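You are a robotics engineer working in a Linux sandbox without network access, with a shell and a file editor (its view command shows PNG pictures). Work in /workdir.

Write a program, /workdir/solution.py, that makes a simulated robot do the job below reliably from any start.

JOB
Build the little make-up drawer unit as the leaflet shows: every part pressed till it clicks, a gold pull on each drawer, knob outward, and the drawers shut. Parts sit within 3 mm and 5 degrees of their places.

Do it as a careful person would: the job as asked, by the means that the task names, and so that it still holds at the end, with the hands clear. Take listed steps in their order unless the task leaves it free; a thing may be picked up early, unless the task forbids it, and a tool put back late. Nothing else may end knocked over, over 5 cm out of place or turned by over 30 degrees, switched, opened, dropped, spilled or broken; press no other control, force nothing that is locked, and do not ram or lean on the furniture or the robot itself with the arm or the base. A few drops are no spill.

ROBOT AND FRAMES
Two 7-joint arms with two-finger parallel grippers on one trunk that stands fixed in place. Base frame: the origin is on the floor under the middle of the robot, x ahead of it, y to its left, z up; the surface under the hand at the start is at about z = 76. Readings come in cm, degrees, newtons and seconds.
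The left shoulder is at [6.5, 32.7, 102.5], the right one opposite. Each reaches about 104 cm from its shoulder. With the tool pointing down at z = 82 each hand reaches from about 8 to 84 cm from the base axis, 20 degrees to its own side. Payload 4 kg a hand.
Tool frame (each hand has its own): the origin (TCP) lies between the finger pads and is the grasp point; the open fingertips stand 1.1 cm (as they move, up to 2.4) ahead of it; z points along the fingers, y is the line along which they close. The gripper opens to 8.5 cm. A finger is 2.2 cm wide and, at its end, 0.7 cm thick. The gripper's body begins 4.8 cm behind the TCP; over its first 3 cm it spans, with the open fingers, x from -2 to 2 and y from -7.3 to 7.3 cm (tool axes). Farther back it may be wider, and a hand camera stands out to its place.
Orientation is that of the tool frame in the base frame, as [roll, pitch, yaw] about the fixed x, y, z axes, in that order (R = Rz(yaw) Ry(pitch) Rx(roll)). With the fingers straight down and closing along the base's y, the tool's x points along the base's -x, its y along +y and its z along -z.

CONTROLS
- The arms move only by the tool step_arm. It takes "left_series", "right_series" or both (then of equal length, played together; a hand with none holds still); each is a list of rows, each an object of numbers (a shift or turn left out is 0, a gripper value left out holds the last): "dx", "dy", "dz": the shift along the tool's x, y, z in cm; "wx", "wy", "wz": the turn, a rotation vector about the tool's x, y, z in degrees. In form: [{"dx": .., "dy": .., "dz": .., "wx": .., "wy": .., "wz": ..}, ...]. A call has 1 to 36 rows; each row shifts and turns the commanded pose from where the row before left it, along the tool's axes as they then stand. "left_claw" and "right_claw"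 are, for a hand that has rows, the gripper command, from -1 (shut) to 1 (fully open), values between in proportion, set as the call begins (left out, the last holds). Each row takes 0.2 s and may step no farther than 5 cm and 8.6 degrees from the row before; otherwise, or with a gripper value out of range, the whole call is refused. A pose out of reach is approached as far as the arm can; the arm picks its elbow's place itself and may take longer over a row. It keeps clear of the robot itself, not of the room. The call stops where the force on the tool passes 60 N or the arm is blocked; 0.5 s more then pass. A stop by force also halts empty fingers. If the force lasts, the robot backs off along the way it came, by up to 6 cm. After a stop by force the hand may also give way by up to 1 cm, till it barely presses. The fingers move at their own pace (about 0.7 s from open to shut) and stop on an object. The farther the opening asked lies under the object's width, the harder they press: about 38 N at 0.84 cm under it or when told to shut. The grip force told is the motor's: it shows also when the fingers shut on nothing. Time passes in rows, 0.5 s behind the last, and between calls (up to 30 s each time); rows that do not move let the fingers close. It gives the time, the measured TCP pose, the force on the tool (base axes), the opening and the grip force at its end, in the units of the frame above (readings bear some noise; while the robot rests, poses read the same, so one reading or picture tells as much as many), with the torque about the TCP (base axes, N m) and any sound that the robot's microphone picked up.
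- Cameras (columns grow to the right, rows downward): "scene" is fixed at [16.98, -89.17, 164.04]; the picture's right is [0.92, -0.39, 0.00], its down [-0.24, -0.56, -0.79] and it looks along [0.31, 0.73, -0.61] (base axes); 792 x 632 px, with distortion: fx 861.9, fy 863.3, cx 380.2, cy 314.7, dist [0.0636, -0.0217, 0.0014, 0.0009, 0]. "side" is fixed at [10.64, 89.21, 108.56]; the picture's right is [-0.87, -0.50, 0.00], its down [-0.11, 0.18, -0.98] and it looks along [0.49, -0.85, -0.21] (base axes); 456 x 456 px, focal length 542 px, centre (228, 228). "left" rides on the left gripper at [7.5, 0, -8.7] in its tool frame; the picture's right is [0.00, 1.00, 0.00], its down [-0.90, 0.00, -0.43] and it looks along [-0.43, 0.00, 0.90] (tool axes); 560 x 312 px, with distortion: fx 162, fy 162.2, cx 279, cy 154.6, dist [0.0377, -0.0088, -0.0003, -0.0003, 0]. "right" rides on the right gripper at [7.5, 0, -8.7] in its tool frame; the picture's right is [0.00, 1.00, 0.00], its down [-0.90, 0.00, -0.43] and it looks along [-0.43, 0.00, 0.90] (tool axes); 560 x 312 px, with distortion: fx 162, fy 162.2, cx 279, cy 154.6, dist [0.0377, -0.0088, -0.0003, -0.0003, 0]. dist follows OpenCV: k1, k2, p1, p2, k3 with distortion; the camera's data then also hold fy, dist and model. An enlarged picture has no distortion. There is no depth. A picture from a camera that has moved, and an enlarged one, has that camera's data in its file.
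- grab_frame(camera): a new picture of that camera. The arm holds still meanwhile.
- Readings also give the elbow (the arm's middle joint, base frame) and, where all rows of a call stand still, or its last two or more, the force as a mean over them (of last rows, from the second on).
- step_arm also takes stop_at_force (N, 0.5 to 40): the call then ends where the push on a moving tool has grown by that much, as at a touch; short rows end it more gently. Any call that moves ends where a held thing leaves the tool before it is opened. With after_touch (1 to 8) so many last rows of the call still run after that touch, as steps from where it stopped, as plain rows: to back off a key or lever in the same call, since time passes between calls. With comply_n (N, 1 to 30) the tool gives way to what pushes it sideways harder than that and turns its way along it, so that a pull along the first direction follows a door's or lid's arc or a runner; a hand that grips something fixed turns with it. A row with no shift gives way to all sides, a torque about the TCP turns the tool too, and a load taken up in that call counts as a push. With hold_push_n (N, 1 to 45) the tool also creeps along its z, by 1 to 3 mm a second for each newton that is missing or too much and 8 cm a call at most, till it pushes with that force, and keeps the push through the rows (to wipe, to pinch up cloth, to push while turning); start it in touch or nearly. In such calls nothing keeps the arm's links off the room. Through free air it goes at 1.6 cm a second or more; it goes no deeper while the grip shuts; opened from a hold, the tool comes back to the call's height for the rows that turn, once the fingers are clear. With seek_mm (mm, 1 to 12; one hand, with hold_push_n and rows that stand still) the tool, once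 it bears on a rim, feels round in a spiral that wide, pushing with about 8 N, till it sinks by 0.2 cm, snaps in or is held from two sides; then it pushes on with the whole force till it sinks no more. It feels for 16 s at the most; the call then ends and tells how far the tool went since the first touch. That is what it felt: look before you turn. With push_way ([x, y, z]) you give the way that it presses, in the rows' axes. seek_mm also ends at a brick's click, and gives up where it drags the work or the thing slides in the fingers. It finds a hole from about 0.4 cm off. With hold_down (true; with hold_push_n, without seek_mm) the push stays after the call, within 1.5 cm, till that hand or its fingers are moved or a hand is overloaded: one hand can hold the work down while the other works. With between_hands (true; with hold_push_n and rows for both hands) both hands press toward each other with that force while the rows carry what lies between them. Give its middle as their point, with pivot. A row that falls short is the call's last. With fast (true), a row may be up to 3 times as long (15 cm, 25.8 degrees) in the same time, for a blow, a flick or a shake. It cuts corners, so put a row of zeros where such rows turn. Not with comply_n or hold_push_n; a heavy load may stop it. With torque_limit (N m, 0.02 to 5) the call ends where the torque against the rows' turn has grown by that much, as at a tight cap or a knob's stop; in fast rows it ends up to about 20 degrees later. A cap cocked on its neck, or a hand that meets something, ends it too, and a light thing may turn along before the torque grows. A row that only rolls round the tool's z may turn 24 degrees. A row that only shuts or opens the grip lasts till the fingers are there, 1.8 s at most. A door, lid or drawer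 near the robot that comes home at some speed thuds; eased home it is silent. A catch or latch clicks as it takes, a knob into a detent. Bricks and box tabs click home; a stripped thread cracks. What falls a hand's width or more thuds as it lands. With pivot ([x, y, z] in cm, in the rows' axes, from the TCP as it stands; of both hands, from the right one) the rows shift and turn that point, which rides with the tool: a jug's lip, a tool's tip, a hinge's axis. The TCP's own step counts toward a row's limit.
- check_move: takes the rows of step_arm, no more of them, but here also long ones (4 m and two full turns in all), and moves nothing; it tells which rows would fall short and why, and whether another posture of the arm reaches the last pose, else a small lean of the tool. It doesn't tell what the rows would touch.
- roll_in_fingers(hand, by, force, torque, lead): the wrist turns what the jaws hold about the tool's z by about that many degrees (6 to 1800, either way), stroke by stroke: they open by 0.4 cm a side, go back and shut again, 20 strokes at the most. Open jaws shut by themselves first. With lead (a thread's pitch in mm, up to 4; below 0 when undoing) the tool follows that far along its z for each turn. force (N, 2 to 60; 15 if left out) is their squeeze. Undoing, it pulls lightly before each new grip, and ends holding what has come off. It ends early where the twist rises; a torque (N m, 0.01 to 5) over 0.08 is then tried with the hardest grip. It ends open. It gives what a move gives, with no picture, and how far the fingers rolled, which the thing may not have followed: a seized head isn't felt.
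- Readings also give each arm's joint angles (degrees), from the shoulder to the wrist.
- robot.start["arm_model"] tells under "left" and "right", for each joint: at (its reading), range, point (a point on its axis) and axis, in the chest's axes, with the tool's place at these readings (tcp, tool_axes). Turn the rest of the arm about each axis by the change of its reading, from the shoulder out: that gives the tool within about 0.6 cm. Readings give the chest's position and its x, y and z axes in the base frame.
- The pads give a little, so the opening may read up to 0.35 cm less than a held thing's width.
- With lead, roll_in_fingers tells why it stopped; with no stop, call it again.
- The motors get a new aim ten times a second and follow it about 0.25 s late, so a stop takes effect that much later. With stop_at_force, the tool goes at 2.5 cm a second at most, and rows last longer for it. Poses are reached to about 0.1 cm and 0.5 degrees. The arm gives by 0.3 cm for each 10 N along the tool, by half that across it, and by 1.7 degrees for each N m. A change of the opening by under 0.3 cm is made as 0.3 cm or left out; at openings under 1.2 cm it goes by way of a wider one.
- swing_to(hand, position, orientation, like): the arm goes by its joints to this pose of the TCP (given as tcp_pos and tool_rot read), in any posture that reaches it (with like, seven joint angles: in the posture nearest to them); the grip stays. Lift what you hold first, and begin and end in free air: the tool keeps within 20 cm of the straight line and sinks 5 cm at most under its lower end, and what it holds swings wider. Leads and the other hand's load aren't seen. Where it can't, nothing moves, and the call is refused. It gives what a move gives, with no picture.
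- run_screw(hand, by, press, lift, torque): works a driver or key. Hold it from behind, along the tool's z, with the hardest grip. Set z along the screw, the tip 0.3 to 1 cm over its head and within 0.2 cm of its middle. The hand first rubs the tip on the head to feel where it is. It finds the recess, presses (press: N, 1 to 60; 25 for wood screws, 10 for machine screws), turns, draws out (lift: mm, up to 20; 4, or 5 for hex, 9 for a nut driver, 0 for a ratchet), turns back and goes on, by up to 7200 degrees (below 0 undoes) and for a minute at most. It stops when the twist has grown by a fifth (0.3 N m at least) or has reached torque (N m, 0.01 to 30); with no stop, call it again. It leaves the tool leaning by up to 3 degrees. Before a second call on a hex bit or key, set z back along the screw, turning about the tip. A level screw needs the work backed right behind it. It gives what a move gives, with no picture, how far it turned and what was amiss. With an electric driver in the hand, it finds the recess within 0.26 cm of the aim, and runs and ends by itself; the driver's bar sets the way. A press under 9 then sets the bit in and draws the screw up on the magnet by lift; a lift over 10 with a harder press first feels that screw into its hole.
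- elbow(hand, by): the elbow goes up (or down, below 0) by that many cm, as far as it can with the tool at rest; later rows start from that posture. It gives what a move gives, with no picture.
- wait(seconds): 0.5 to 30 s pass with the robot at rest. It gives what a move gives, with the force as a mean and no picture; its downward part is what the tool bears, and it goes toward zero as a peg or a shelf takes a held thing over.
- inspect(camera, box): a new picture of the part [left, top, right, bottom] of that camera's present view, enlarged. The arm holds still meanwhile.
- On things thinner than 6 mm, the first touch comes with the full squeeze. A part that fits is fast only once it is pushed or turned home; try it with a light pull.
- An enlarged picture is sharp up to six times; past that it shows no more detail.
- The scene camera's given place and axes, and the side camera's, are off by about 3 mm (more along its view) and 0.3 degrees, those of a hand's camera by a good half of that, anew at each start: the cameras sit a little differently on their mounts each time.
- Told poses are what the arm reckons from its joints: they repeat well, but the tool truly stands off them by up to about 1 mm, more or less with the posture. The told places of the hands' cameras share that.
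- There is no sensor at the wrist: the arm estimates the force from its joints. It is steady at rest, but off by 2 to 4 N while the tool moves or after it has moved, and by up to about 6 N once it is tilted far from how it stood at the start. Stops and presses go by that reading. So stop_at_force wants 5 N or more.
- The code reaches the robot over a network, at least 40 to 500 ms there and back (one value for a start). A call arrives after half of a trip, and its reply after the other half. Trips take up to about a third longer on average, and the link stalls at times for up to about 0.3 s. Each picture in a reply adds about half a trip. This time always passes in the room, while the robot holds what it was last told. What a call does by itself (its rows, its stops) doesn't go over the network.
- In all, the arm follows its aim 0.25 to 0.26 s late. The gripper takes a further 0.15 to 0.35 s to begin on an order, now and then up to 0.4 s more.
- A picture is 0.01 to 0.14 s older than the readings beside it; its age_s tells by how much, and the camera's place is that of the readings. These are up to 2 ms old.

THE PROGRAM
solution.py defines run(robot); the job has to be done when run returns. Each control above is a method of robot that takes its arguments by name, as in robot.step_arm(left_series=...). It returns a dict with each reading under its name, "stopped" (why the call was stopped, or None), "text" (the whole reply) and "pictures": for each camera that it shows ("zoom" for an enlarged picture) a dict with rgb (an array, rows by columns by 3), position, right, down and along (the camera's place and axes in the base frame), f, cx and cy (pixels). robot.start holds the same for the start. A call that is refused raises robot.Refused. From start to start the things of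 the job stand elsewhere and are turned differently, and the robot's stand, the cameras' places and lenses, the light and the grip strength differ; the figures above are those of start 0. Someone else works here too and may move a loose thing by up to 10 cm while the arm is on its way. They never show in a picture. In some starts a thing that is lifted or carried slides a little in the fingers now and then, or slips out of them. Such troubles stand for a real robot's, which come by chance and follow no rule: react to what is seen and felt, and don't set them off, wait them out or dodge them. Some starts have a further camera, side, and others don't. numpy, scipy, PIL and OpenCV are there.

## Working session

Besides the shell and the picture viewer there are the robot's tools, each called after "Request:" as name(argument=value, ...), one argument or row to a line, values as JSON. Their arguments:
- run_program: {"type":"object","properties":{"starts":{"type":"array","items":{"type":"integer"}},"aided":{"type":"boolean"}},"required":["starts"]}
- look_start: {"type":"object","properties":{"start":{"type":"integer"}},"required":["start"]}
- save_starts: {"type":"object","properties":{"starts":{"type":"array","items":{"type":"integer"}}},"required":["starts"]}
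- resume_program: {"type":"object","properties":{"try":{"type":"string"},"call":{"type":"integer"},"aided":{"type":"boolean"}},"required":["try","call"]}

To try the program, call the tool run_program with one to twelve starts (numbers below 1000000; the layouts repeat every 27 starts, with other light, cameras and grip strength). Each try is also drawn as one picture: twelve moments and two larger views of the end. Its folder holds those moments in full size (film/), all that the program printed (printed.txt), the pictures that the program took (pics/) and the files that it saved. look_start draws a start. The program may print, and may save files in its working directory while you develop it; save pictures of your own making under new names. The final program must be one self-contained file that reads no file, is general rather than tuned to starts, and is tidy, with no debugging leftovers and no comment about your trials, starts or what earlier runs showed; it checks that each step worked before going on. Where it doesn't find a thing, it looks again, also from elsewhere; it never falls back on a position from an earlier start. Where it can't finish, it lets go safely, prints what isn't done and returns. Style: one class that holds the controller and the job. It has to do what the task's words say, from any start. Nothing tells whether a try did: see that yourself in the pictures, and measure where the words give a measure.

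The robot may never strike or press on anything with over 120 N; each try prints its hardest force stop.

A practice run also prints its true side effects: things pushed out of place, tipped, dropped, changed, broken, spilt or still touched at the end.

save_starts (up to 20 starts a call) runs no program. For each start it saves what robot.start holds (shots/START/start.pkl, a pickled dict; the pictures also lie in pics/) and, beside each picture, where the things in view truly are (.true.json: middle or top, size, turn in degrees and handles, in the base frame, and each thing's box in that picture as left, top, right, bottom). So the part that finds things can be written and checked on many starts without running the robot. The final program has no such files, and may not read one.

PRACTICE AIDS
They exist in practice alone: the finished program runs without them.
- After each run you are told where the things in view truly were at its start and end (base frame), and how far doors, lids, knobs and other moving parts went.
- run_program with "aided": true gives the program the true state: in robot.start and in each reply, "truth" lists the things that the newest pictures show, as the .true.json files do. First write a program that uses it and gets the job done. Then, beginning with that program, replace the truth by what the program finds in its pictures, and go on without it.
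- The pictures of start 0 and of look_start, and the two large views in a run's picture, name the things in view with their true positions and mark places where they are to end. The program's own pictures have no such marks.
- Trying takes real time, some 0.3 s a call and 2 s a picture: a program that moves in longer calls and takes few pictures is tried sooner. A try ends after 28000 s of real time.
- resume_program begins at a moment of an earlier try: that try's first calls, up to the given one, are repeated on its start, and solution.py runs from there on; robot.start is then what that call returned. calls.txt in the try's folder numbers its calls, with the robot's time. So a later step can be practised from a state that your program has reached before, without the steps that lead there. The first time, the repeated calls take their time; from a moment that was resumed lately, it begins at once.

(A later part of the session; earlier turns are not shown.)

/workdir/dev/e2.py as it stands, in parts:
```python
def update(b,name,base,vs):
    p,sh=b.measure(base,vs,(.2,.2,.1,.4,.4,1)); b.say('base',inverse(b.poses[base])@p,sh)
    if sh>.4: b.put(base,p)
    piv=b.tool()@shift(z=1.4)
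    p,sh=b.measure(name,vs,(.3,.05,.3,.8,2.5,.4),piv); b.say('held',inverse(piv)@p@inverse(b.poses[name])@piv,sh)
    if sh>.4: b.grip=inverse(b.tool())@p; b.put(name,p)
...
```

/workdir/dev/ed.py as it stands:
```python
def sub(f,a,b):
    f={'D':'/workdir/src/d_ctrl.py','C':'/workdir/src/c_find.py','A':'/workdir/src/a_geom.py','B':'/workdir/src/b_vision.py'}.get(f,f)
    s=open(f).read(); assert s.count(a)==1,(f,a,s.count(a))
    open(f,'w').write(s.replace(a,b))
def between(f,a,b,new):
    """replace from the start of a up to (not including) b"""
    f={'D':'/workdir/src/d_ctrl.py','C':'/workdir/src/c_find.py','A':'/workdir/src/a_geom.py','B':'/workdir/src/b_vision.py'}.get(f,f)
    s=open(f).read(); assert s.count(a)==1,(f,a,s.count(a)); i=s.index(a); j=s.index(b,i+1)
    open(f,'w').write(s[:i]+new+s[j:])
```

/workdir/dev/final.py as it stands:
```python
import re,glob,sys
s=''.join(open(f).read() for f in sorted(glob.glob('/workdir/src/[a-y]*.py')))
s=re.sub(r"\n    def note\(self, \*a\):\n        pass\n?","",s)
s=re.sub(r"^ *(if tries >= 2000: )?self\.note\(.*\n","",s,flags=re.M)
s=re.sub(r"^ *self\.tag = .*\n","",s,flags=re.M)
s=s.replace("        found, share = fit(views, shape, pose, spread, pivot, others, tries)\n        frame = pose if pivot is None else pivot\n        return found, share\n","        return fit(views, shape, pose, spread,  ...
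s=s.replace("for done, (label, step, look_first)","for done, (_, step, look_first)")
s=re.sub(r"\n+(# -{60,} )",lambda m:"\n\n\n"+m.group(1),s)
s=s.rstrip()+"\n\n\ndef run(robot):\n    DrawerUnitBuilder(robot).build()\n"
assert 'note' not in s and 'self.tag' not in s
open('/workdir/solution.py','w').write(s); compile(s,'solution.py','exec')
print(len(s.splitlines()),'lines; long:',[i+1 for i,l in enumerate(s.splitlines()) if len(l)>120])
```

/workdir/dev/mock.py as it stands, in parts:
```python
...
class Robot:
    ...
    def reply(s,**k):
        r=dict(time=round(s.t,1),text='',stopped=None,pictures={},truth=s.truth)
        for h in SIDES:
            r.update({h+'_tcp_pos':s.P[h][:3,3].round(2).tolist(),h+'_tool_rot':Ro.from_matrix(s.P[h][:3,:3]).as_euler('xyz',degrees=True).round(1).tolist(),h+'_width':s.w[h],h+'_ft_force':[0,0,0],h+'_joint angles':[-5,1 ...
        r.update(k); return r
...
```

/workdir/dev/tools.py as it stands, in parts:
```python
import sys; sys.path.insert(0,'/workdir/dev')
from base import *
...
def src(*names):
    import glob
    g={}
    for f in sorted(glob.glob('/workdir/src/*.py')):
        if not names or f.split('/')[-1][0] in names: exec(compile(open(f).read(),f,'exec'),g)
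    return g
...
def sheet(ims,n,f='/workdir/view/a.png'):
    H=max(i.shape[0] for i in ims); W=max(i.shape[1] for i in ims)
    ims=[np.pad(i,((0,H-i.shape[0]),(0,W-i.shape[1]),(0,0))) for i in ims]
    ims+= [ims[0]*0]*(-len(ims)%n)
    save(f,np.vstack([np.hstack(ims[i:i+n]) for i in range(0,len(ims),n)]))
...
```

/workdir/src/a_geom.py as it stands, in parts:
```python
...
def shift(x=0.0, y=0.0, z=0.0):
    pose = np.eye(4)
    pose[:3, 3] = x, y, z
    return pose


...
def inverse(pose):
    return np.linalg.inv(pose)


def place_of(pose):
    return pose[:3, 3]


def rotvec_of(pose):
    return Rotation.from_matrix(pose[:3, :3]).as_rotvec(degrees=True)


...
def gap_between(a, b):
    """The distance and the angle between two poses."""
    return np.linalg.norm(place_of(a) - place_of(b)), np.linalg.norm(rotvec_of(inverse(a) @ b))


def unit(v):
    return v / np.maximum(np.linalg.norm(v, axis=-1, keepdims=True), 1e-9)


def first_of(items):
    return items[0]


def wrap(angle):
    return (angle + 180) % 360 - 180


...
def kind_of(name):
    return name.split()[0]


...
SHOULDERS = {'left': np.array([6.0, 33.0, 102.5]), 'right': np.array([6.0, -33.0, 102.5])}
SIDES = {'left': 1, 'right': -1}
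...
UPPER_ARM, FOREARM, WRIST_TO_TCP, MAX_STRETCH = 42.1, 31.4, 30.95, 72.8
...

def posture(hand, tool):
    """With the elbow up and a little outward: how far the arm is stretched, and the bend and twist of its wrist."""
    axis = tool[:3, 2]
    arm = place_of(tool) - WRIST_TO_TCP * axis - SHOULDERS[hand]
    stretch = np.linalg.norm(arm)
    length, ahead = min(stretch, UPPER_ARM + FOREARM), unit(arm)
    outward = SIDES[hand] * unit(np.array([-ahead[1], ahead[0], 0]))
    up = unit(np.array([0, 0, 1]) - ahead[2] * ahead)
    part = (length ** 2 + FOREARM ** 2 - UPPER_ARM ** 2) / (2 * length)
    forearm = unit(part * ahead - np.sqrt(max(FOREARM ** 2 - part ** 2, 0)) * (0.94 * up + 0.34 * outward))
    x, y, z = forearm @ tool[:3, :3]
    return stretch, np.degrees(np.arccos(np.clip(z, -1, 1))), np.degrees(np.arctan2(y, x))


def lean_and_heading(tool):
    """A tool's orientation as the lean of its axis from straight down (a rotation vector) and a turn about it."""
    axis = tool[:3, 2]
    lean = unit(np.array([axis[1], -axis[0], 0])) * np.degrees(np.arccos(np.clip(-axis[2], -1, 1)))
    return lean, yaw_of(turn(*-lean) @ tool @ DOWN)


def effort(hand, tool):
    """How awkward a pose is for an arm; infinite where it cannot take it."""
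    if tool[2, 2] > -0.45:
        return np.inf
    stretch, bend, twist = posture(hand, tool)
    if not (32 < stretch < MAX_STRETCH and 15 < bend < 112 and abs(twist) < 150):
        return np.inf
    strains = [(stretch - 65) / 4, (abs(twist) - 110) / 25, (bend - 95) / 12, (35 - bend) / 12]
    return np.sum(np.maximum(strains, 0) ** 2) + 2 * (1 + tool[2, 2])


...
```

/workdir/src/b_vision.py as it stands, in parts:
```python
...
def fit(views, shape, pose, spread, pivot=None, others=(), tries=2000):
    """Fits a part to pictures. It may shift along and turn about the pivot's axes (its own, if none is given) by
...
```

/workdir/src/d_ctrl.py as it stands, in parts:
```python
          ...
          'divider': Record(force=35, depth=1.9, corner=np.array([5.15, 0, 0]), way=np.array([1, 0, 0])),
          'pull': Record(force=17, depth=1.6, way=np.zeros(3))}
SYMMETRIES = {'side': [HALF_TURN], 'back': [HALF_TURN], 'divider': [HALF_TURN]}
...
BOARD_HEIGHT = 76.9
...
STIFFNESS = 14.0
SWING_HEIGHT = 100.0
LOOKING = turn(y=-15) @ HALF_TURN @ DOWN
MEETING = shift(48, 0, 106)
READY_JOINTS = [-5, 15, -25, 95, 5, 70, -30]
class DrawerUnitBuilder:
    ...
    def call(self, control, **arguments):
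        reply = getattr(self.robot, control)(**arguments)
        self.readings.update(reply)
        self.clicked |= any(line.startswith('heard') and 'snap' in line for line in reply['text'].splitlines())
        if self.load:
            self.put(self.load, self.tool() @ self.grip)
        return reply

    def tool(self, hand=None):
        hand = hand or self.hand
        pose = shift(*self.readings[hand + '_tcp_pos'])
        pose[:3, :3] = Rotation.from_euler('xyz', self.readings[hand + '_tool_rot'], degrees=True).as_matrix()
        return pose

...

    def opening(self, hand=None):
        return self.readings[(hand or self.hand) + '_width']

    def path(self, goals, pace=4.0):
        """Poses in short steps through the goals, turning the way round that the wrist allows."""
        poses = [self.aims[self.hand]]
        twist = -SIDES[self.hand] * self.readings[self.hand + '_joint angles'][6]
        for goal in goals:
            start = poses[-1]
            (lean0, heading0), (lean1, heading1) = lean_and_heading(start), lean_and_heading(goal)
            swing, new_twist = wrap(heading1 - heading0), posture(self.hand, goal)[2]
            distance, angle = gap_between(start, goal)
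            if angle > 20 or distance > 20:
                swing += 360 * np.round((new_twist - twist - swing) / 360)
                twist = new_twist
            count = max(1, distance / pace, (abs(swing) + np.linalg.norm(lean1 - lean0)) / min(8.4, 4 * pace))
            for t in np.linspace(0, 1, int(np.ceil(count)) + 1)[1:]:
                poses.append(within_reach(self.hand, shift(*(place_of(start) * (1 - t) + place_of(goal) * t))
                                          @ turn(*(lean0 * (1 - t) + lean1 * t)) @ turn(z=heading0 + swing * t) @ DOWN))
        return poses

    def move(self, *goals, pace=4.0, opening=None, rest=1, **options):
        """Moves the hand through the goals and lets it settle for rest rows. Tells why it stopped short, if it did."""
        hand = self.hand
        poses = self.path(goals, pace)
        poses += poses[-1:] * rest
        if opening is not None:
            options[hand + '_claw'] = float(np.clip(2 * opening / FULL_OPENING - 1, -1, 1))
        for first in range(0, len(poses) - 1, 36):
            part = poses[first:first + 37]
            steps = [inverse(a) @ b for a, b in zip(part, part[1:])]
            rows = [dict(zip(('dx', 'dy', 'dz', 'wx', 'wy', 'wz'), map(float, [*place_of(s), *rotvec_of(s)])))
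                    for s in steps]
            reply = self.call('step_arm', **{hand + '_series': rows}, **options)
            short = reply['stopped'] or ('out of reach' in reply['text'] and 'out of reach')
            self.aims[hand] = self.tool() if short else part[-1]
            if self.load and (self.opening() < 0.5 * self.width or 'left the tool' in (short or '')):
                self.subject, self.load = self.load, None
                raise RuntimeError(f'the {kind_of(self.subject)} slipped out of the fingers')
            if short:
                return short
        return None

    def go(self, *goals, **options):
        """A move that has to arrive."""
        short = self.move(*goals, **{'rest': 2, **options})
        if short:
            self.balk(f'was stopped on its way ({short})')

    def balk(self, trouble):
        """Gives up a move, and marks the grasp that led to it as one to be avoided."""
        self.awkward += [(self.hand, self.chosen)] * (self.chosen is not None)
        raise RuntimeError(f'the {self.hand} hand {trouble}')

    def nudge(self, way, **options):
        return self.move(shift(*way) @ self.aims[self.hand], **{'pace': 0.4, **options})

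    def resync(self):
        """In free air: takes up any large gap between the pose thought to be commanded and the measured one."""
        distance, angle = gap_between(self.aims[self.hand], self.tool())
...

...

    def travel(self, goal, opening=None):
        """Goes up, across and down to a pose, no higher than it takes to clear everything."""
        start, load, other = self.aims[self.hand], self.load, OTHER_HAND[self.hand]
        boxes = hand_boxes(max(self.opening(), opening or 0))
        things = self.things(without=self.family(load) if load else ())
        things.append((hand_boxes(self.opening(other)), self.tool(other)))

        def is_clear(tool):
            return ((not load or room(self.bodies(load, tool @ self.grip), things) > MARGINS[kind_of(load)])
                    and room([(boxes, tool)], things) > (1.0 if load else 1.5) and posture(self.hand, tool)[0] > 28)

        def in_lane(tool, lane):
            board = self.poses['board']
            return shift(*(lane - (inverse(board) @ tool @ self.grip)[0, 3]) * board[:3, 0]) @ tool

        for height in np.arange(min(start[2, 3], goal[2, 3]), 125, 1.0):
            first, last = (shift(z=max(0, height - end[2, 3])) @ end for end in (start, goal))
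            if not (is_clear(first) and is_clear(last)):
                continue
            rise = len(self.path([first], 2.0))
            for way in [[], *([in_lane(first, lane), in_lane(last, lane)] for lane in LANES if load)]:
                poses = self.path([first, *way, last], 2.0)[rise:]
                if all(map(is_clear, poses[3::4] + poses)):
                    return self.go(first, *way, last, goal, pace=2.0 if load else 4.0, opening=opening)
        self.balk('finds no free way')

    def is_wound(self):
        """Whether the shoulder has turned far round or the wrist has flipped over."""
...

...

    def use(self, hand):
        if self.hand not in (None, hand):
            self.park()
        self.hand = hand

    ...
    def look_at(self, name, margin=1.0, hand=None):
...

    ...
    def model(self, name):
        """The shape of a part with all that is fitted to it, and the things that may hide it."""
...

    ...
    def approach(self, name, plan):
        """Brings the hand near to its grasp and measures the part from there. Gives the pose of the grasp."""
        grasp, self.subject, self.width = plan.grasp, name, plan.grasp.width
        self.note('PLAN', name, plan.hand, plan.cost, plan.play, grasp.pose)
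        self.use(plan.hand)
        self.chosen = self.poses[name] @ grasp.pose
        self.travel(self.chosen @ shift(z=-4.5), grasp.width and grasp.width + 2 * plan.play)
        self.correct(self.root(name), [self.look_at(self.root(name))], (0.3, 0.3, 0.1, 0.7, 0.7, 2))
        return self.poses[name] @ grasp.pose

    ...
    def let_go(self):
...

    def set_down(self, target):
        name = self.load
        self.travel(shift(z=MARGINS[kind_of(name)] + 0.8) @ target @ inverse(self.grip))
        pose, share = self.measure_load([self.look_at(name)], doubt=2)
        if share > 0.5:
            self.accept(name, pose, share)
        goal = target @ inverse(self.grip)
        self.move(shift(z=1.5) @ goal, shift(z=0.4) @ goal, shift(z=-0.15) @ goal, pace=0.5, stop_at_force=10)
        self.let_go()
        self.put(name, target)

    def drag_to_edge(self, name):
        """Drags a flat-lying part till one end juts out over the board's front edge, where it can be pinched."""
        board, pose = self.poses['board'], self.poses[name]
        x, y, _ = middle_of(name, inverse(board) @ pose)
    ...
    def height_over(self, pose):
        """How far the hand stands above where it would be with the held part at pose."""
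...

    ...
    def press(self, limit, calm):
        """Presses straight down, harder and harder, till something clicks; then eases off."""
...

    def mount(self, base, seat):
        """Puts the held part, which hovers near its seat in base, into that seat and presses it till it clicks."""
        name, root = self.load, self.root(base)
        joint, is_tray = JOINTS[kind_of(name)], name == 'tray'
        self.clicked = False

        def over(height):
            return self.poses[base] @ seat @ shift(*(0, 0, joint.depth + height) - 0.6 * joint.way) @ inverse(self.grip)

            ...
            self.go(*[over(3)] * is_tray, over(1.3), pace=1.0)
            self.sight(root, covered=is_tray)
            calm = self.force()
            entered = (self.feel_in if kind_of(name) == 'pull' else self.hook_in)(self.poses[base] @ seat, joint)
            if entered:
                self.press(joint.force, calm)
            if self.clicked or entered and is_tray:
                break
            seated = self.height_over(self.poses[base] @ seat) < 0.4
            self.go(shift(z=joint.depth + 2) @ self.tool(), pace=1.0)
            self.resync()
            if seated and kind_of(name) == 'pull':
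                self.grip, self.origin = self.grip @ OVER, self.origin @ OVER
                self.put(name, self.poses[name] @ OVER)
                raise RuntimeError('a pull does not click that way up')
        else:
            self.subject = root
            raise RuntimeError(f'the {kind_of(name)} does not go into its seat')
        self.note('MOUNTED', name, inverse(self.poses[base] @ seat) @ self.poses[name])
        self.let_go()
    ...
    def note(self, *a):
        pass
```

Request:
resume_program(
  try="029_start124",
  call=347,
)

```text
start 124: the program ran to its end; ended at 573 s after 0 calls; force stops 0; side effects: none; picture: runs/032_start124/film.png
truly, at the start (base frame, cm): pink drawer middle [52.9, 0.4, 78.4], turned 172.0 degrees; pink drawer middle [67.9, 5.5, 78.4], turned -90.0 degrees; pink drawer middle [66.5, 21.9, 78.4], turned 43.0 degrees; ribbed side panel middle [67.7, -42.3, 83.0], turned -90.0 degrees; ribbed side panel middle [67.7, -47.8, 83.0], turned -90.0 degrees; plain back panel middle [69.3, -31.5, 83.0], turned -90.0 degrees; cream top tray middle [53.6, -14.6, 79.5], turned -179.0 degrees; divider middle [55.3, -45.5, 78.6], turned -90.0 degrees; gold drawer pull middle [52.0, 25.1, 77.7], turned -20.0 degrees; gold drawer pull middle [47.0, 14.3, 77.1], turned 90.0 degrees; gold drawer pull middle [56.6, 11.3, 77.7], turned 12.0 degrees; drawer kit board middle [61.5, -12.0, 77.2], turned -90.0 degrees; cream plinth middle [67.6, -12.0, 77.7], turned -90.0 degrees
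truly, at the end (base frame, cm): pink drawer middle [67.1, -12.0, 80.0], turned -90.0 degrees; pink drawer middle [67.1, -11.9, 83.5], turned -90.0 degrees; pink drawer middle [65.7, 22.6, 78.4], turned -90.0 degrees; ribbed side panel middle [66.8, -6.1, 83.6], turned -90.0 degrees; ribbed side panel middle [66.9, -17.6, 83.6], turned -90.0 degrees; plain back panel middle [72.0, -11.8, 83.6], turned -90.0 degrees; cream top tray middle [55.6, -28.4, 79.5], turned 1.0 degrees; divider middle [55.3, -45.5, 78.6], turned -90.0 degrees; gold drawer pull middle [61.9, -11.9, 84.2], turned -90.0 degrees; gold drawer pull middle [47.0, 14.3, 77.1], turned 90.0 degrees; gold drawer pull middle [61.9, -12.0, 80.7], turned -90.0 degrees; drawer kit board middle [61.5, -12.0, 77.2], turned -90.0 degrees; cream plinth middle [67.5, -11.9, 77.7], turned -90.0 degrees; drawer kit leaflet middle [84.3, -12.0, 89.3], turned -90.0 degrees
time: 572.7
left_tcp_pos: [37.23, 26.27, 105.92]
left_tool_rot: [173.0, 19.2, 69.0]
left_ft_force: [-0.3, -1.0, -0.2]
left_wrist_torque: [0.18, -0.04, -0.1]
left_width: 0.0
left_gripper_force: 31.6
left_joint angles: [-52.5, 5.1, -48.3, 104.3, -17.1, 74.7, -61.0]
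left_elbow: [7.42, 36.1, 144.4]
right_tcp_pos: [40.94, -0.53, 88.12]
right_tool_rot: [-167.3, 33.5, -151.0]
right_ft_force: [-3.6, -1.4, -0.7]
right_wrist_torque: [0.04, -0.47, -0.03]
right_width: 4.19
right_gripper_force: 0.0
right_joint angles: [102.5, 37.8, 60.6, 124.2, -35.7, 10.9, -176.5]
right_elbow: [1.21, -7.2, 135.4]
right hand out of reach, approached as far as the arm can: row 17 (row 17: the arm would meet the robot's body; short by 2.1 cm and 4.0 degrees)
right joints allow a turn about the tool's z of: [0.0, -360.0]
chest position: [-0.0, -0.01, 102.48]
chest axes: [[1.0, 0.0, 0.0], [0.0, 1.0, 0.0], [0.0, 0.0, 1.0]]
```

Request:
resume_program(
  try="029_start125",
  call=526,
)

```text
start 125: the program ran to its end; ended at 1146 s after 0 calls; force stops 0; side effects: mini pull1 is still touched; picture: runs/033_start125/film.png
truly, at the start (base frame, cm): pink drawer middle [55.4, -13.2, 78.4], turned -83.0 degrees; pink drawer middle [62.0, 2.6, 78.4], turned -13.0 degrees; pink drawer middle [67.9, 24.2, 78.4], turned 22.0 degrees; ribbed side panel middle [67.7, -42.4, 83.0], turned -90.0 degrees; ribbed side panel middle [67.7, -47.9, 83.0], turned -90.0 degrees; plain back panel middle [69.3, -31.5, 83.0], turned -90.0 degrees; cream top tray middle [59.3, -29.1, 79.5], turned 175.0 degrees; divider middle [55.3, -45.5, 78.6], turned -90.0 degrees; gold drawer pull middle [49.3, 28.6, 77.5], turned 42.0 degrees; gold drawer pull middle [54.7, 26.4, 77.7], turned -143.0 degrees; gold drawer pull middle [68.0, 14.9, 77.7], turned -138.0 degrees; drawer kit board middle [61.5, -12.0, 77.2], turned -90.0 degrees; cream plinth middle [67.6, -12.0, 77.7], turned -90.0 degrees
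truly, at the end (base frame, cm): pink drawer middle [67.1, -11.8, 80.0], turned -89.0 degrees; pink drawer middle [67.1, -11.8, 83.5], turned -89.0 degrees; pink drawer middle [66.6, 22.3, 78.4], turned -83.0 degrees; ribbed side panel middle [66.9, -6.1, 83.6], turned -89.0 degrees; ribbed side panel middle [67.0, -17.6, 83.6], turned -89.0 degrees; plain back panel middle [72.1, -11.8, 83.6], turned -89.0 degrees; cream top tray middle [59.4, -29.1, 79.5], turned 175.0 degrees; divider middle [55.3, -45.5, 78.6], turned -90.0 degrees; gold drawer pull middle [62.0, -11.9, 84.2], turned -90.0 degrees; gold drawer pull middle [58.5, 13.0, 79.9], turned -159.0 degrees; gold drawer pull middle [62.0, -11.9, 80.7], turned -89.0 degrees; cream plinth middle [67.5, -11.8, 77.7], turned -89.0 degrees; drawer kit board middle [61.5, -12.0, 77.2], turned -90.0 degrees; drawer kit leaflet middle [84.3, -12.0, 89.3], turned -90.0 degrees
time: 1146.0
left_tcp_pos: [58.46, 13.01, 81.74]
left_tool_rot: [179.9, 0.2, 21.6]
left_ft_force: [0.2, 0.2, -1.0]
left_wrist_torque: [-0.03, -0.12, -0.25]
left_width: 2.16
left_gripper_force: 31.4
left_joint angles: [55.2, 83.9, 102.1, 80.6, 94.0, -103.1, -175.0]
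left_elbow: [31.0, -0.69, 106.3]
left hand out of reach, approached as far as the arm can: row 6 (row 6: joint 7 at its end (1 is at the shoulder); short by 0.8 cm and 7.0 degrees)
right_tcp_pos: [37.79, -50.25, 106.03]
right_tool_rot: [-172.8, 18.7, -68.5]
right_ft_force: [-0.3, 1.3, -0.9]
right_wrist_torque: [0.02, -0.21, 0.11]
right_width: 0.0
right_gripper_force: 22.9
right_joint angles: [-37.3, 16.1, 5.5, 88.3, -16.1, 89.6, -24.9]
right_elbow: [14.99, -40.6, 142.9]
left joints allow a turn about the tool's z of: [350.0, 0.0]
chest position: [0.01, 0.01, 102.48]
chest axes: [[1.0, 0.0, 0.0], [0.0, 1.0, 0.0], [0.0, 0.0, 1.0]]
```

```bash
cd /workdir && python3 - <<'EOF'
import sys; sys.path.insert(0,'/workdir/dev')
from tools import *
ims=[cv2.imread(f'/workdir/runs/029_start123/pics/{n}_zoom.png')[...,::-1] for n in (470,476,497,502,503,507,508,509,522,523,525,532)]
ims=[cv2.putText(np.ascontiguousarray(cv2.resize(i,(420,int(420*i.shape[0]/i.shape[1])))),str(n),(5,20),0,.7,(255,255,0),2) for i,n in zip(ims,(470,476,497,502,503,507,508,509,522,523,525,532))]
sheet(ims,3)
EOF
grep -rn "check_move" dev/*.py | head -5
```

```text
(no output)
```

View /workdir/view/a.png

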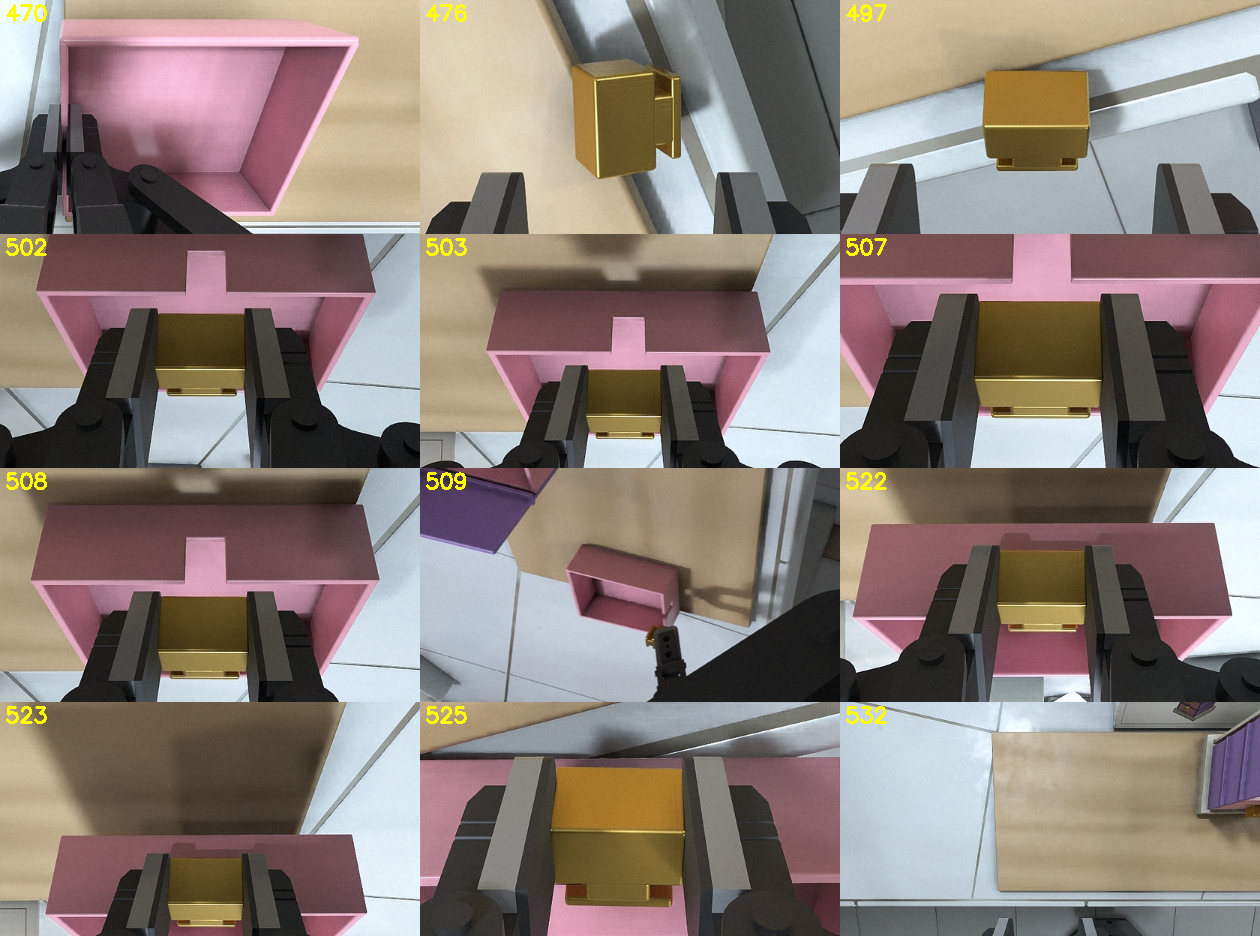

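```bash
cd /workdir && grep -ho "'heard[^']*'\|\"heard[^\"]*\"" runs/0[12][0-9]_start*/log.txt runs/030*/log.txt | sed -E 's/[0-9.]+/N/g' | sort | uniq -c | sort -rn | head -20; python3 - <<'EOF'
import glob,re
# pull presses: number of steps and force at the click
for f in sorted(glob.glob('/workdir/runs/019_start*/log.txt')+glob.glob('/workdir/runs/024_start*/log.txt')+glob.glob('/workdir/runs/030_start*/log.txt')):
    L=open(f).read().split('\n'); out=[]
    for i,l in enumerate(L):
        if l.startswith('pressed'):
            nxt=[x for x in L[i:i+6] if x.startswith(('MOUNTED','SETBACK'))]
            if nxt and 'pull' in nxt[0]: out.append(l[8:]+nxt[0][15:45]*(nxt[0][0]=='M'))
    print(f.split('/')[-2],' | '.join(out))
EOF
cat > solution.py <<'EOF'
def run(robot):
    print(robot.start['text'])
    rows = [dict(dz=-20), dict(wz=170), dict(wz=170)]
    r = robot.check_move(left_series=rows)
    print({k: v for k, v in r.items() if k != 'pictures'})
    r = robot.check_move(left_series=[dict(dz=-2)])
    print({k: v for k, v in r.items() if k != 'pictures'})
EOF
```

```text
    475 'heard: snap'
     22 'heard: thud'
      2 'heard: thud, thud'
      1 'heard: thud, thud, thud, thud'
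      1 'heard: thud, thud, thud'
019_start0 [-4.1  0.  10. ] True[-0.14 -0.12 -0.13 -0.38 -0.38 | [-0.6  0.9  6.4] True[-0.15 -0.09  0.19  0.21 -0.14 | [-2.4 -0.7  7.6] True[ 0.01 -0.08  0.09 -0.53 -0.04
019_start1 [-0.2 -1.3  6.7] True[ 0.03  0.01  0.08 -0.24 -0.24 | [-2.3  0.2  6.9] True[ 0.01  0.07  0.07 -0.28 -0.74 | [-1.6 -0.5  5.5] True[ 0.02 -0.04  0.01 -0.57 -0.36
019_start10 [-3.4 -1.3 13.4] True[-0.13 -0.11  0.16 -0.71 -0.2  | [-0.1 -0.1  0.7] True[ 0.01  0.02 -0.01  0.28 -0.19 | [-0.9 -1.4  1.3] True[-0.07  0.08 -0.01 -0.64 -1.09
019_start12 [-4.2 -0.2  7.6] True[-0.01 -0.06  0.19 -0.3  -0.06 | [-0.8  2.4  8.5] True[ 0.03 -0.01  0.03 -0.4   0.02 | [-0.7  1.1  8.1] True[ 0.12  0.05  0.   -0.44 -0.  
019_start13 [-2.6  1.5 13.3] True[-0.09 -0.14  0.05 -0.5  -0.67 | [1.  0.4 7.7] True[-0.02 -0.24  0.04 -0.31  0.13 | [0.5 0.8 0.7] True[-0.08  0.    0.38 -0.33 -0.03
019_start15 [-1.7  0.1  6.6] True[-0.13  0.01  0.09 -0.19 -0.1  | [4.2 0.2 1.9] True[ 0.   -0.01  0.08 -0.32 -0.32 | [-2.8  1.  17.6] False | [-2.7  3.   0.3] True[ 0.01 -0.34  0.13  0.9  -0.53
019_start16 [-0.5 -2.3 -0.9] True[ 0.16  0.03 -0.2   0.97 -1.29 | [-0.2 -0.9  3.1] True[-0.01  0.01  0.06  0.64 -2.44 | [-1.5  0.9  7.2] True[-0.04 -0.    0.2  -0.16 -0.  
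019_start24 [-1.4  0.4  7.4] True[ 0.03 -0.07  0.05  0.02  0.05 | [-2.1  2.   7.6] True[-0.06 -0.02  0.25  0.04 -0.5  | [-0.7 -0.1  8. ] True[ 0.02 -0.01  0.11 -0.75 -0.15
019_start5 [-3.5  0.4 12.9] True[ 0.07  0.11  0.12  0.21 -0.05 | [-1.9 -0.2  6.2] True[-0.05 -0.07  0.05  0.25 -0.19 | [-1.2  0.1  1.7] True[-0.1  -0.06 -0.02  0.29 -1.75
019_start6 [-0.7 -1.5  2. ] True[ 0.07 -0.08  0.07 -0.59 -0.69 | [-0.5  0.2  6.8] True[ 0.05 -0.03  0.11 -0.01 -0.57 | [-2.1  0.   8.9] True[-0.08 -0.14  0.04 -0.42 -0.15
019_start8 
019_start9 [-1.6  0.9 11.1] True[-0.03 -0.1   0.15 -0.51 -0.09 | [0.3 0.3 1.8] True[ 0.03 -0.08  0.15 -0.62 -0.3  | [-1.5  0.2  5.7] True[ 0.08 -0.04 -0.01 -0.13 -0.45
024_start24 [-0.7  1.7  7.8] True[-0.03  0.02  0.06  0.23  0.31 | [-1.8  1.4 12.8] True[ 0.13  0.13  0.04 -0.13 -0.67 | [-1.6  1.1  6.9] True[-0.03  0.06  0.1  -0.65  0.03
024_start71 [-0.7  2.   9.9] True[0.01 0.13 0.16 0.26 0.05 0.09 | [-1.4  1.2  8.9] True[-0.06 -0.04  0.12  0.1   0.14 | [-2.4  0.6  5.8] True[-0.05  0.02  0.01 -0.45 -0.51
024_start73 [-1.7  1.   8.2] True[-0.09 -0.02  0.13  0.08 -0.16 | [-1.6  0.3  6. ] True[-0.07 -0.06  0.18 -0.   -0.32 | [-0.6 -0.1  4.3] True[ 0.09 -0.03  0.01 -0.12 -0.27
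024_start74 [-0.8 -1.2 -1.7] True[-0.    0.07 -0.08  0.43 -0.08 | [-1.3  0.3  8. ] True[-0.06 -0.14  0.15 -0.06 -0.04 | [-4.2  1.1 22.8] False | [-4.6  0.7 18.2] False | [-4.7  0.  19.8] False
024_start76 
024_start79 [-2.6  1.6  9.5] True[ 0.1   0.19  0.13  0.51 -0.11 | [-1.8  1.2  0. ] True[ 0.08 -0.07  0.    0.68 -0.26 | [ 0.5 -1.3 -0.4] True[-0.22  0.33  0.16  0.76 -0.37
024_start8 [0.2 0.6 7.9] True[-0.04  0.11  0.03 -0.11 -0.14 | [-0.5 -0.7  4. ] True[ 0.08 -0.03  0.   -0.18  0.03 | [1.3 0.4 2.2] True[ 0.01  0.08 -0.09  0.21 -0.91
024_start80 [-3.   0.6  7.5] True[ 0.08 -0.09  0.13 -0.54 -0.5  | [-4.4  0.9 15.8] True[-0.02 -0.09  0.15 -0.79 -0.68 | [-1.9  0.   6.6] True[-0.09 -0.02  0.09 -0.37 -0.36
030_start120 [-1.   1.5  7.4] True[ 0.    0.07  0.09  0.12 -0.23 | [-1.7  0.2 11.9] True[ 0.07 -0.08 -0.02 -0.53 -0.26 | [-1.2  0.5  5. ] True[ 0.03 -0.03  0.02 -0.59 -0.38
030_start124 [-0.8  1.3  9.2] True[-0.07  0.15  0.09  0.39 -0.51 | [-0.4 -1.   3.9] True[-0.01 -0.05  0.16 -0.46 -0.62 | [-2.1  0.4  9. ] True[ 0.18  0.02 -0.01 -0.1   0.37
030_start125 [-2.7  0.4 23.5] False | [-4.1  3.2 11.9] True[ 0.12 -0.27  0.    0.11 -0.26 | [0.2 2.4 4.7] True[-0.03 -0.13  0.07 -0.8  -0.04 | [-1.6  0.   2.9] True[-0.13 -0.09  0.12  0.14 -1.57
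```

Request:
resume_program(
  try="029_start123",
  call=469,
)

```text
start 123: the program ran to its end; ended at 843 s after 2 calls; force stops 0; side effects: mini pull1 is still touched; mini drawer2 is still touched; picture: runs/034_start123/film.png
truly, at the start (base frame, cm): pink drawer middle [55.1, 15.5, 78.4], turned -90.0 degrees; pink drawer middle [67.9, 15.5, 78.4], turned -90.0 degrees; pink drawer middle [62.0, 36.5, 78.4], turned -77.0 degrees; ribbed side panel middle [67.7, -32.3, 83.0], turned -90.0 degrees; ribbed side panel middle [67.7, -37.8, 83.0], turned -90.0 degrees; plain back panel middle [69.3, -21.5, 83.0], turned -90.0 degrees; cream top tray middle [56.5, -22.6, 79.5], turned 3.0 degrees; divider middle [55.3, -35.5, 78.6], turned -90.0 degrees; gold drawer pull middle [52.5, 5.1, 77.7], turned 66.0 degrees; gold drawer pull middle [48.2, 27.8, 77.3], turned 69.0 degrees; gold drawer pull middle [54.6, -0.1, 77.7], turned 65.0 degrees; drawer kit board middle [61.5, -2.0, 77.2], turned -90.0 degrees; cream plinth middle [67.6, -2.0, 77.7], turned -90.0 degrees; drawer kit leaflet middle [84.3, -2.0, 89.3], turned -90.0 degrees
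truly, at the end (base frame, cm): pink drawer middle [67.1, -1.7, 83.5], turned -89.0 degrees; pink drawer middle [67.1, -1.7, 80.0], turned -89.0 degrees; pink drawer middle [61.6, 32.8, 78.4], turned -90.0 degrees; ribbed side panel middle [66.8, 4.0, 83.6], turned -89.0 degrees; ribbed side panel middle [67.0, -7.5, 83.6], turned -89.0 degrees; plain back panel middle [72.1, -1.6, 83.6], turned -89.0 degrees; cream top tray middle [56.5, -22.6, 79.5], turned 3.0 degrees; divider middle [55.3, -35.5, 78.6], turned -90.0 degrees; gold drawer pull middle [61.9, -1.8, 80.7], turned -89.0 degrees; gold drawer pull middle [56.4, 32.8, 79.5], turned -90.0 degrees; gold drawer pull middle [61.9, -1.8, 84.2], turned -89.0 degrees; drawer kit board middle [61.5, -2.0, 77.2], turned -90.0 degrees; cream plinth middle [67.5, -1.7, 77.7], turned -89.0 degrees
time: 843.2
left_tcp_pos: [54.75, 32.75, 81.27]
left_tool_rot: [179.9, 32.4, 179.9]
left_ft_force: [-5.4, -0.6, 18.4]
left_wrist_torque: [0.28, -0.44, 0.14]
left_width: 2.39
left_gripper_force: 41.9
left_joint angles: [-25.8, 39.9, -36.1, 129.0, 129.4, 26.9, 57.1]
left_elbow: [29.82, 45.19, 135.0]
right_tcp_pos: [36.17, -40.12, 105.81]
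right_tool_rot: [-173.3, 18.8, -68.9]
right_ft_force: [1.1, 0.0, 1.0]
right_wrist_torque: [0.12, 0.01, -0.13]
right_width: 0.0
right_gripper_force: 34.5
right_joint angles: [-60.3, 9.4, -35.0, 99.4, -12.5, 82.1, -42.0]
right_elbow: [8.69, -39.0, 144.0]
left joints allow a turn about the tool's z of: [170.0, -280.0]
chest position: [-0.04, -0.01, 102.48]
chest axes: [[1.0, 0.0, 0.0004], [0.0, 1.0, 0.0002], [-0.0004, -0.0002, 1.0]]
{'stopped': None, 'text': 'left hand would fall short: row 2, 3 (row 2: joint 6, 7 at its end (1 is at the shoulder); short by 0.2 cm and 82.0 degrees; another posture of the arm reaches the last pose)', 'left hand would fall short': 'row 2, 3 (row 2: joint 6, 7 at its end (1 is at the shoulder); short by 0.2 cm and 82.0 degrees; another posture of the arm reaches the last pose)'}
{'stopped': None, 'text': 'every row is in reach', 'every row is in reach': ''}
```

```bash
cd /workdir && cat > dev/wrist.py <<'EOF'
import sys; sys.path.insert(0,'/workdir/dev')
from tools import *
import glob,re
from scipy.spatial.transform import Rotation
g=src('a'); globals().update({k:g[k] for k in ('shift','unit','place_of','SHOULDERS','SIDES','WRIST_TO_TCP','UPPER_ARM','FOREARM','wrap','posture')})
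np.set_printoptions(precision=0,suppress=True,linewidth=200)
def post(hand,tool):
    axis = tool[:3, 2]
    arm = place_of(tool) - WRIST_TO_TCP * axis - SHOULDERS[hand]
    stretch = np.linalg.norm(arm)
    length, ahead = min(stretch, UPPER_ARM + FOREARM), unit(arm)
    outward = SIDES[hand] * unit(np.array([-ahead[1], ahead[0], 0]))
    up = unit(np.array([0, 0, 1]) - ahead[2] * ahead)
    part = (length ** 2 + FOREARM ** 2 - UPPER_ARM ** 2) / (2 * length)
    elbow=0.94 * up + 0.34 * outward
    forearm = unit(part * ahead - np.sqrt(max(FOREARM ** 2 - part ** 2, 0)) * elbow)
    x, y, z = forearm @ tool[:3, :3]
    hinge=np.cross(elbow,ahead)
    roll=np.degrees(np.arctan2(axis@hinge, axis@np.cross(hinge,forearm)))
    return stretch, np.degrees(np.arccos(np.clip(z, -1, 1))), np.degrees(np.arctan2(y, x)),roll
rows=[]
for f in sorted(glob.glob('/workdir/runs/019_start*/log.txt')+glob.glob('/workdir/runs/02[4-6]_start*/log.txt')+glob.glob('/workdir/runs/030_start*/log.txt')):
    for l in open(f):
        m=re.match(r'  #(\d+) ([lr]) t=.* p=\[([^]]*)\] r=\[([^]]*)\].* q=\[([^]]*)\]',l)
        if m:
            p,r,q=[np.array(m[k].split(','),float) for k in (3,4,5)]; T=shift(*p); T[:3,:3]=Rotation.from_euler('xyz',r,degrees=True).as_matrix()
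            h={'l':'left','r':'right'}[m[2]]; rows.append((f.split('/')[-2],int(m[1]),h,q,np.array(post(h,T)),p,r))
for h in SIDES:
    Q=np.array([r[3] for r in rows if r[2]==h]); P=np.array([r[4] for r in rows if r[2]==h]); ok=(Q[:,5]>25)&(abs(Q[:,4])<80)
    print(h,len(Q),'corr twist',np.corrcoef(Q[ok,6],P[ok,2])[0,1].round(2),'roll',np.corrcoef(Q[ok,4],P[ok,3])[0,1].round(2))
    for a in (1,-1):
        for b in (1,-1):
            for c in (1,-1):
                e=wrap(Q[:,6]+a*Q[:,4]-b*(P[:,2]+c*P[:,3])); 
                if np.percentile(abs(e),90)<45: print('  q6+%d q4 = %d (twist+%d roll): err pct'%(a,b,c),np.percentile(e,[0,1,10,50,90,99,100]))
print('first flips / large rolls')
last={}
for r in rows:
    bad=abs(r[3][4])>95 or r[3][5]<-40
    if bad and not last.get((r[0],r[2])): print(r[0],r[1],r[2],'q',r[3],'model',r[4],'p',r[5],'r',r[6])
    last[r[0],r[2]]=bad
pickle.dump(rows,open('/tmp/wrist.pkl','wb'))
EOF
python3 dev/wrist.py
```

```text
left 6232 corr twist -0.96 roll 0.5
  q6+1 q4 = -1 (twist+-1 roll): err pct [-42. -28. -12.   1.  10.  21.  38.]
right 6229 corr twist 0.94 roll -0.54
  q6+1 q4 = 1 (twist+-1 roll): err pct [-58. -36. -16.  -3.   6.  25.  42.]
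first flips / large rolls
019_start1 369 left q [ 24.  45. -42. 118. -85. -55.  47.] model [ 39.  46. 134.  92.] p [47.  3. 82.] r [-180.  -35.    1.]
019_start12 385 left q [ 18.  43. -40. 125. -78. -50.  43.] model [ 35.  45. 139. 102.] p [48.  8. 82.] r [-180.  -35.    0.]
019_start16 292 right q [  32.   33.  -13.  130.  110.   31. -147.] model [  32.   43. -140. -107.] p [ 47. -12.  82.] r [-180.  -35.    0.]
019_start16 305 right q [  31.   29.  -10.  125.   96.   26. -128.] model [  35.   40. -126.  -96.] p [ 50. -12.  86.] r [-180.  -35.    0.]
019_start24 334 left q [  12.   38.  -38.  121.   97.   44. -127.] model [ 37.  41. 128.  96.] p [52. 12. 85.] r [180. -35.   4.]
019_start24 474 left q [-25.  42. -54. 145. -53. -50.  46.] model [ 24.  39. 148. 137.] p [46. 27. 83.] r [180. -34.  -0.]
019_start24 480 left q [   3.   35.  -70.   77. -133.  -85.  109.] model [57. 76. 59. 29.] p [ 48.   3. 108.] r [-180.  -15.    0.]
019_start5 359 left q [-39.  40. -53. 131. 105.  37.  71.] model [ 31.  26. -64. 109.] p [51. 37. 83.] r [-180.   28. -167.]
019_start6 218 left q [  13.   34.  -25.  124.  103.   32. -127.] model [ 35.  38. 126. 102.] p [53. 15. 84.] r [-179.  -35.    0.]
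024_start24 292 left q [  18.   35.  -27.  122.   96.   36. -128.] model [ 37.  41. 127.  97.] p [52. 12. 85.] r [179. -35.   3.]
024_start74 408 left q [  -7.   43.    0.  120. -111.   40.  -26.] model [  38.   23.   11. -118.] p [59. 20. 83.] r [-175.   48.  139.]
024_start74 426 left q [-22.  44.  -4. 118. -97.  41. -27.] model [ 39.  25.  24. -95.] p [59. 29. 82.] r [-176.   48.  138.]
024_start74 515 left q [  38.   40.   32.  118. -129.   20.  -24.] model [ 39.  23. -99. 125.] p [62. 18. 83.] r [155.  29. 122.]
024_start80 197 left q [  17.   40.    5.  116.  110.   16. -140.] model [ 40.  37. 126. 105.] p [62. 29. 81.] r [180. -35.  19.]
025_start63 321 left q [ 17.  53. -30. 119. 130.  63.  32.] model [ 38.  61. -29. 130.] p [62. 11. 83.] r [176.  55. 177.]
030_start124 382 left q [ 21.  47. -37. 126. 113.  61.  32.] model [ 34.  55. -28. 113.] p [51.  9. 82.] r [ 180.   45. -178.]
030_start125 535 left q [  14.   32.   -6.  123.  121.   16. -136.] model [ 36.  31. 119. 109.] p [57. 22. 85.] r [-180.  -35.    1.]
```

```bash
cd /workdir && cat > /tmp/e.py <<'EOF'
import sys; sys.path.insert(0,'/workdir/dev')
from ed import *
between('A',"def posture(hand, tool):","def lean_and_heading",
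'''def posture(hand, tool):
    """With the elbow up and a little outward: the arm's stretch, the forearm's roll and the wrist's bend and twist."""
    axis = tool[:3, 2]
    arm = place_of(tool) - WRIST_TO_TCP * axis - SHOULDERS[hand]
    stretch = np.linalg.norm(arm)
    length, ahead = min(stretch, UPPER_ARM + FOREARM), unit(arm)
    outward = SIDES[hand] * unit(np.array([-ahead[1], ahead[0], 0]))
    elbow = 0.94 * unit(np.array([0, 0, 1]) - ahead[2] * ahead) + 0.34 * outward
    part = (length ** 2 + FOREARM ** 2 - UPPER_ARM ** 2) / (2 * length)
    forearm, hinge = unit(part * ahead - np.sqrt(max(FOREARM ** 2 - part ** 2, 0)) * elbow), np.cross(ahead, elbow)
    x, y, z = forearm @ tool[:3, :3]
    return stretch, *np.degrees([np.arctan2(axis @ hinge, axis @ np.cross(forearm, hinge)),
                                 np.arccos(np.clip(z, -1, 1)), np.arctan2(y, x)])


def winding(hand, tool):
    """How far forearm and wrist together are turned; unlike either, this holds good with the wrist straight."""
    _, roll, _, twist = posture(hand, tool)
    return roll + twist if abs(roll + twist) < 240 else wrap(roll + twist)


''')
sub('A',"stretch, bend, twist = posture(hand, tool)","stretch, roll, bend, twist = posture(hand, tool)")
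sub('A',"strains = [(stretch - 65) / 4, (abs(twist) - 110) / 25,","strains = [(stretch - 65) / 4, (abs(roll) - 80) / 15, (abs(twist) - 110) / 25,")
sub('A',"def first_of(items):",'''def rows_through(poses):
    """The rows of a move that leads from each pose to the next."""
    steps = (inverse(a) @ b for a, b in zip(poses, poses[1:]))
    return [dict(zip(('dx', 'dy', 'dz', 'wx', 'wy', 'wz'), map(float, [*place_of(s), *rotvec_of(s)]))) for s in steps]


def first_of(items):''')
sub('D',"""    def opening(self, hand=None):""","""    def joints(self):
        return np.array(self.readings[self.hand + '_joint angles'])

    def opening(self, hand=None):""")
sub('D',"        twist = -SIDES[self.hand] * self.readings[self.hand + '_joint angles'][6]\n","        wound = -SIDES[self.hand] * self.joints()[[4, 6]].sum()\n")
sub('D',"swing, new_twist = wrap(heading1 - heading0), posture(self.hand, goal)[2]","swing = wrap(heading1 - heading0)")
sub('D',"""                swing += 360 * np.round((new_twist - twist - swing) / 360)
                twist = new_twist
""","""                swing += 360 * np.round((winding(self.hand, goal) - wound - swing) / 360)
                wound = winding(self.hand, goal)
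""")
between('D',"            steps = [inverse(a) @ b for a, b in zip(part, part[1:])]","            short = reply['stopped']",
"            reply = self.call('step_arm', **{hand + '_series': rows_through(part)}, **options)\n")
sub('D','''    def travel(self, goal, opening=None):
        """Goes up, across and down to a pose, no higher than it takes to clear everything."""
''','''    def free_ways(self, goal, opening):
        """Ways up, across and down to a pose that keep clear of everything, the lowest first."""
''')
between('D',"                    return self.go(first, *way, last, goal, pace=2.0 if load","    def use(self, hand):",
'''                    yield first, *way, last, goal
                    break

    def can_follow(self, goals):
        poses = self.path(goals)
        rows = rows_through([poses[round(i)] for i in np.linspace(0, len(poses) - 1, min(len(poses), 37))])
        return 'fall short' not in self.robot.check_move(**{self.hand + '_series': rows})['text']

    def travel(self, goal, opening=None):
        """Goes to a pose, no higher than it takes to clear everything and to keep the joints off their ends."""
        way = next(filter(self.can_follow, itertools.islice(self.free_ways(goal, opening), 0, 13, 6)), None)
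        if not way:
            self.balk('finds no free way')
        self.go(*way, pace=2.0 if self.load else 4.0, opening=opening)

    def is_flipped(self):
        """Whether the wrist has passed through straight and is bent the wrong way."""
        return self.joints()[5] < -60

    def park(self):
        """Takes the hand to its place beside the unit, and unwinds the arm if it has wound itself up."""
        park = self.parks[self.hand]
        with suppress(RuntimeError):
            self.travel(park, 0)
        if np.abs(self.joints() - READY_JOINTS).max() > 60 or max(gap_between(self.tool(), park)) > 3:
            self.unwind()

    def unwind(self):
        """Lifts the hand and swings it to its parking pose, in the posture that leaves the joints the most play."""
        park = self.parks[self.hand]
        if self.tool()[2, 3] < park[2, 3] - 4:
            self.nudge([0, 0, (park - self.tool())[2, 3]], pace=2.0)
        if self.tool()[2, 3] < BOARD_HEIGHT + 10:
            raise RuntimeError(f'the {self.hand} hand cannot be lifted clear')
        angles = Rotation.from_matrix(park[:3, :3]).as_euler('xyz', degrees=True)
        self.call('swing_to', hand=self.hand, position=place_of(park).tolist(), orientation=angles.tolist(),
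                  like=READY_JOINTS)
        self.aims[self.hand] = park

''')
sub('D',"SWING_HEIGHT = 100.0\n","")
sub('D',"""        self.travel(self.chosen @ shift(z=-4.5), grasp.width and grasp.width + 2 * plan.play)
""","""        near = self.chosen @ shift(z=-4.5), grasp.width and grasp.width + 2 * plan.play
        self.travel(*near)
        if self.is_flipped():
            self.park()
            self.travel(*near)
""")
sub('D',"""            self.let_go()
        if self.is_wound() and (not name or kind_of(name) == 'pull'):
            self.unwind()
        if name and kind_of(name) in kinds:
""","""            self.let_go()
            self.park()
        elif kind_of(name) in kinds:
            if kind_of(name) == 'pull' and self.is_flipped():
                self.unwind()
""")
sub('D',"""    def mount(self, base, seat):""",'''    def lifts_along(self, base, seat):
        """Whether the base has come up with the held part, which is then fast in its seat."""
        root = self.root(base)
        (shape, others), views, resting = self.model(root), [self.look_at(root, margin=3)], self.poses[root]
        hanging = self.poses[self.load] @ inverse(self.poses[base] @ seat) @ resting
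        shares = [fit(views, shape, pose, (0.2, 0.2, 0.25, 1, 1, 1), None, others)[1] for pose in (resting, hanging)]
        self.note('lifts along', shares)
        return shares[1] > max(shares[0], 0.5)

    def mount(self, base, seat):''')
sub('D',"""            seated = self.height_over(self.poses[base] @ seat) < 0.4
            self.go(shift(z=joint.depth + 2) @ self.tool(), pace=1.0)
            self.resync()
""","""            pressed, seated = self.tool(), self.height_over(self.poses[base] @ seat) < 0.4
            self.go(shift(z=joint.depth + 2) @ pressed, pace=1.0)
            self.resync()
            if entered and (self.clicked or self.lifts_along(base, seat)):
                self.move(pressed, pace=0.5, stop_at_force=12)
                self.press(joint.force + 6, calm)
                break
""")
sub('D',"'pull': Record(force=17,","'pull': Record(force=21,")
EOF
python3 /tmp/e.py; python3 dev/final.py; sed -n 1,200p dev/mock.py | grep -n "def \|joint" 
```

```text
1748 lines; long: []
9:    def __init__(s,n):
17:    def reply(s,**k):
20:            r.update({h+'_tcp_pos':s.P[h][:3,3].round(2).tolist(),h+'_tool_rot':Ro.from_matrix(s.P[h][:3,:3]).as_euler('xyz',degrees=True).round(1).tolist(),h+'_width':s.w[h],h+'_ft_force':[0,0,0],h+'_joint angles':[-5,15,-25,95,5,70,-SIDES[h]*s.tw[h]]})
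22:    def step_arm(s,**k):
40:    def swing_to(s,hand,position,orientation,like):
42:    def inspect(s,camera,box):
```

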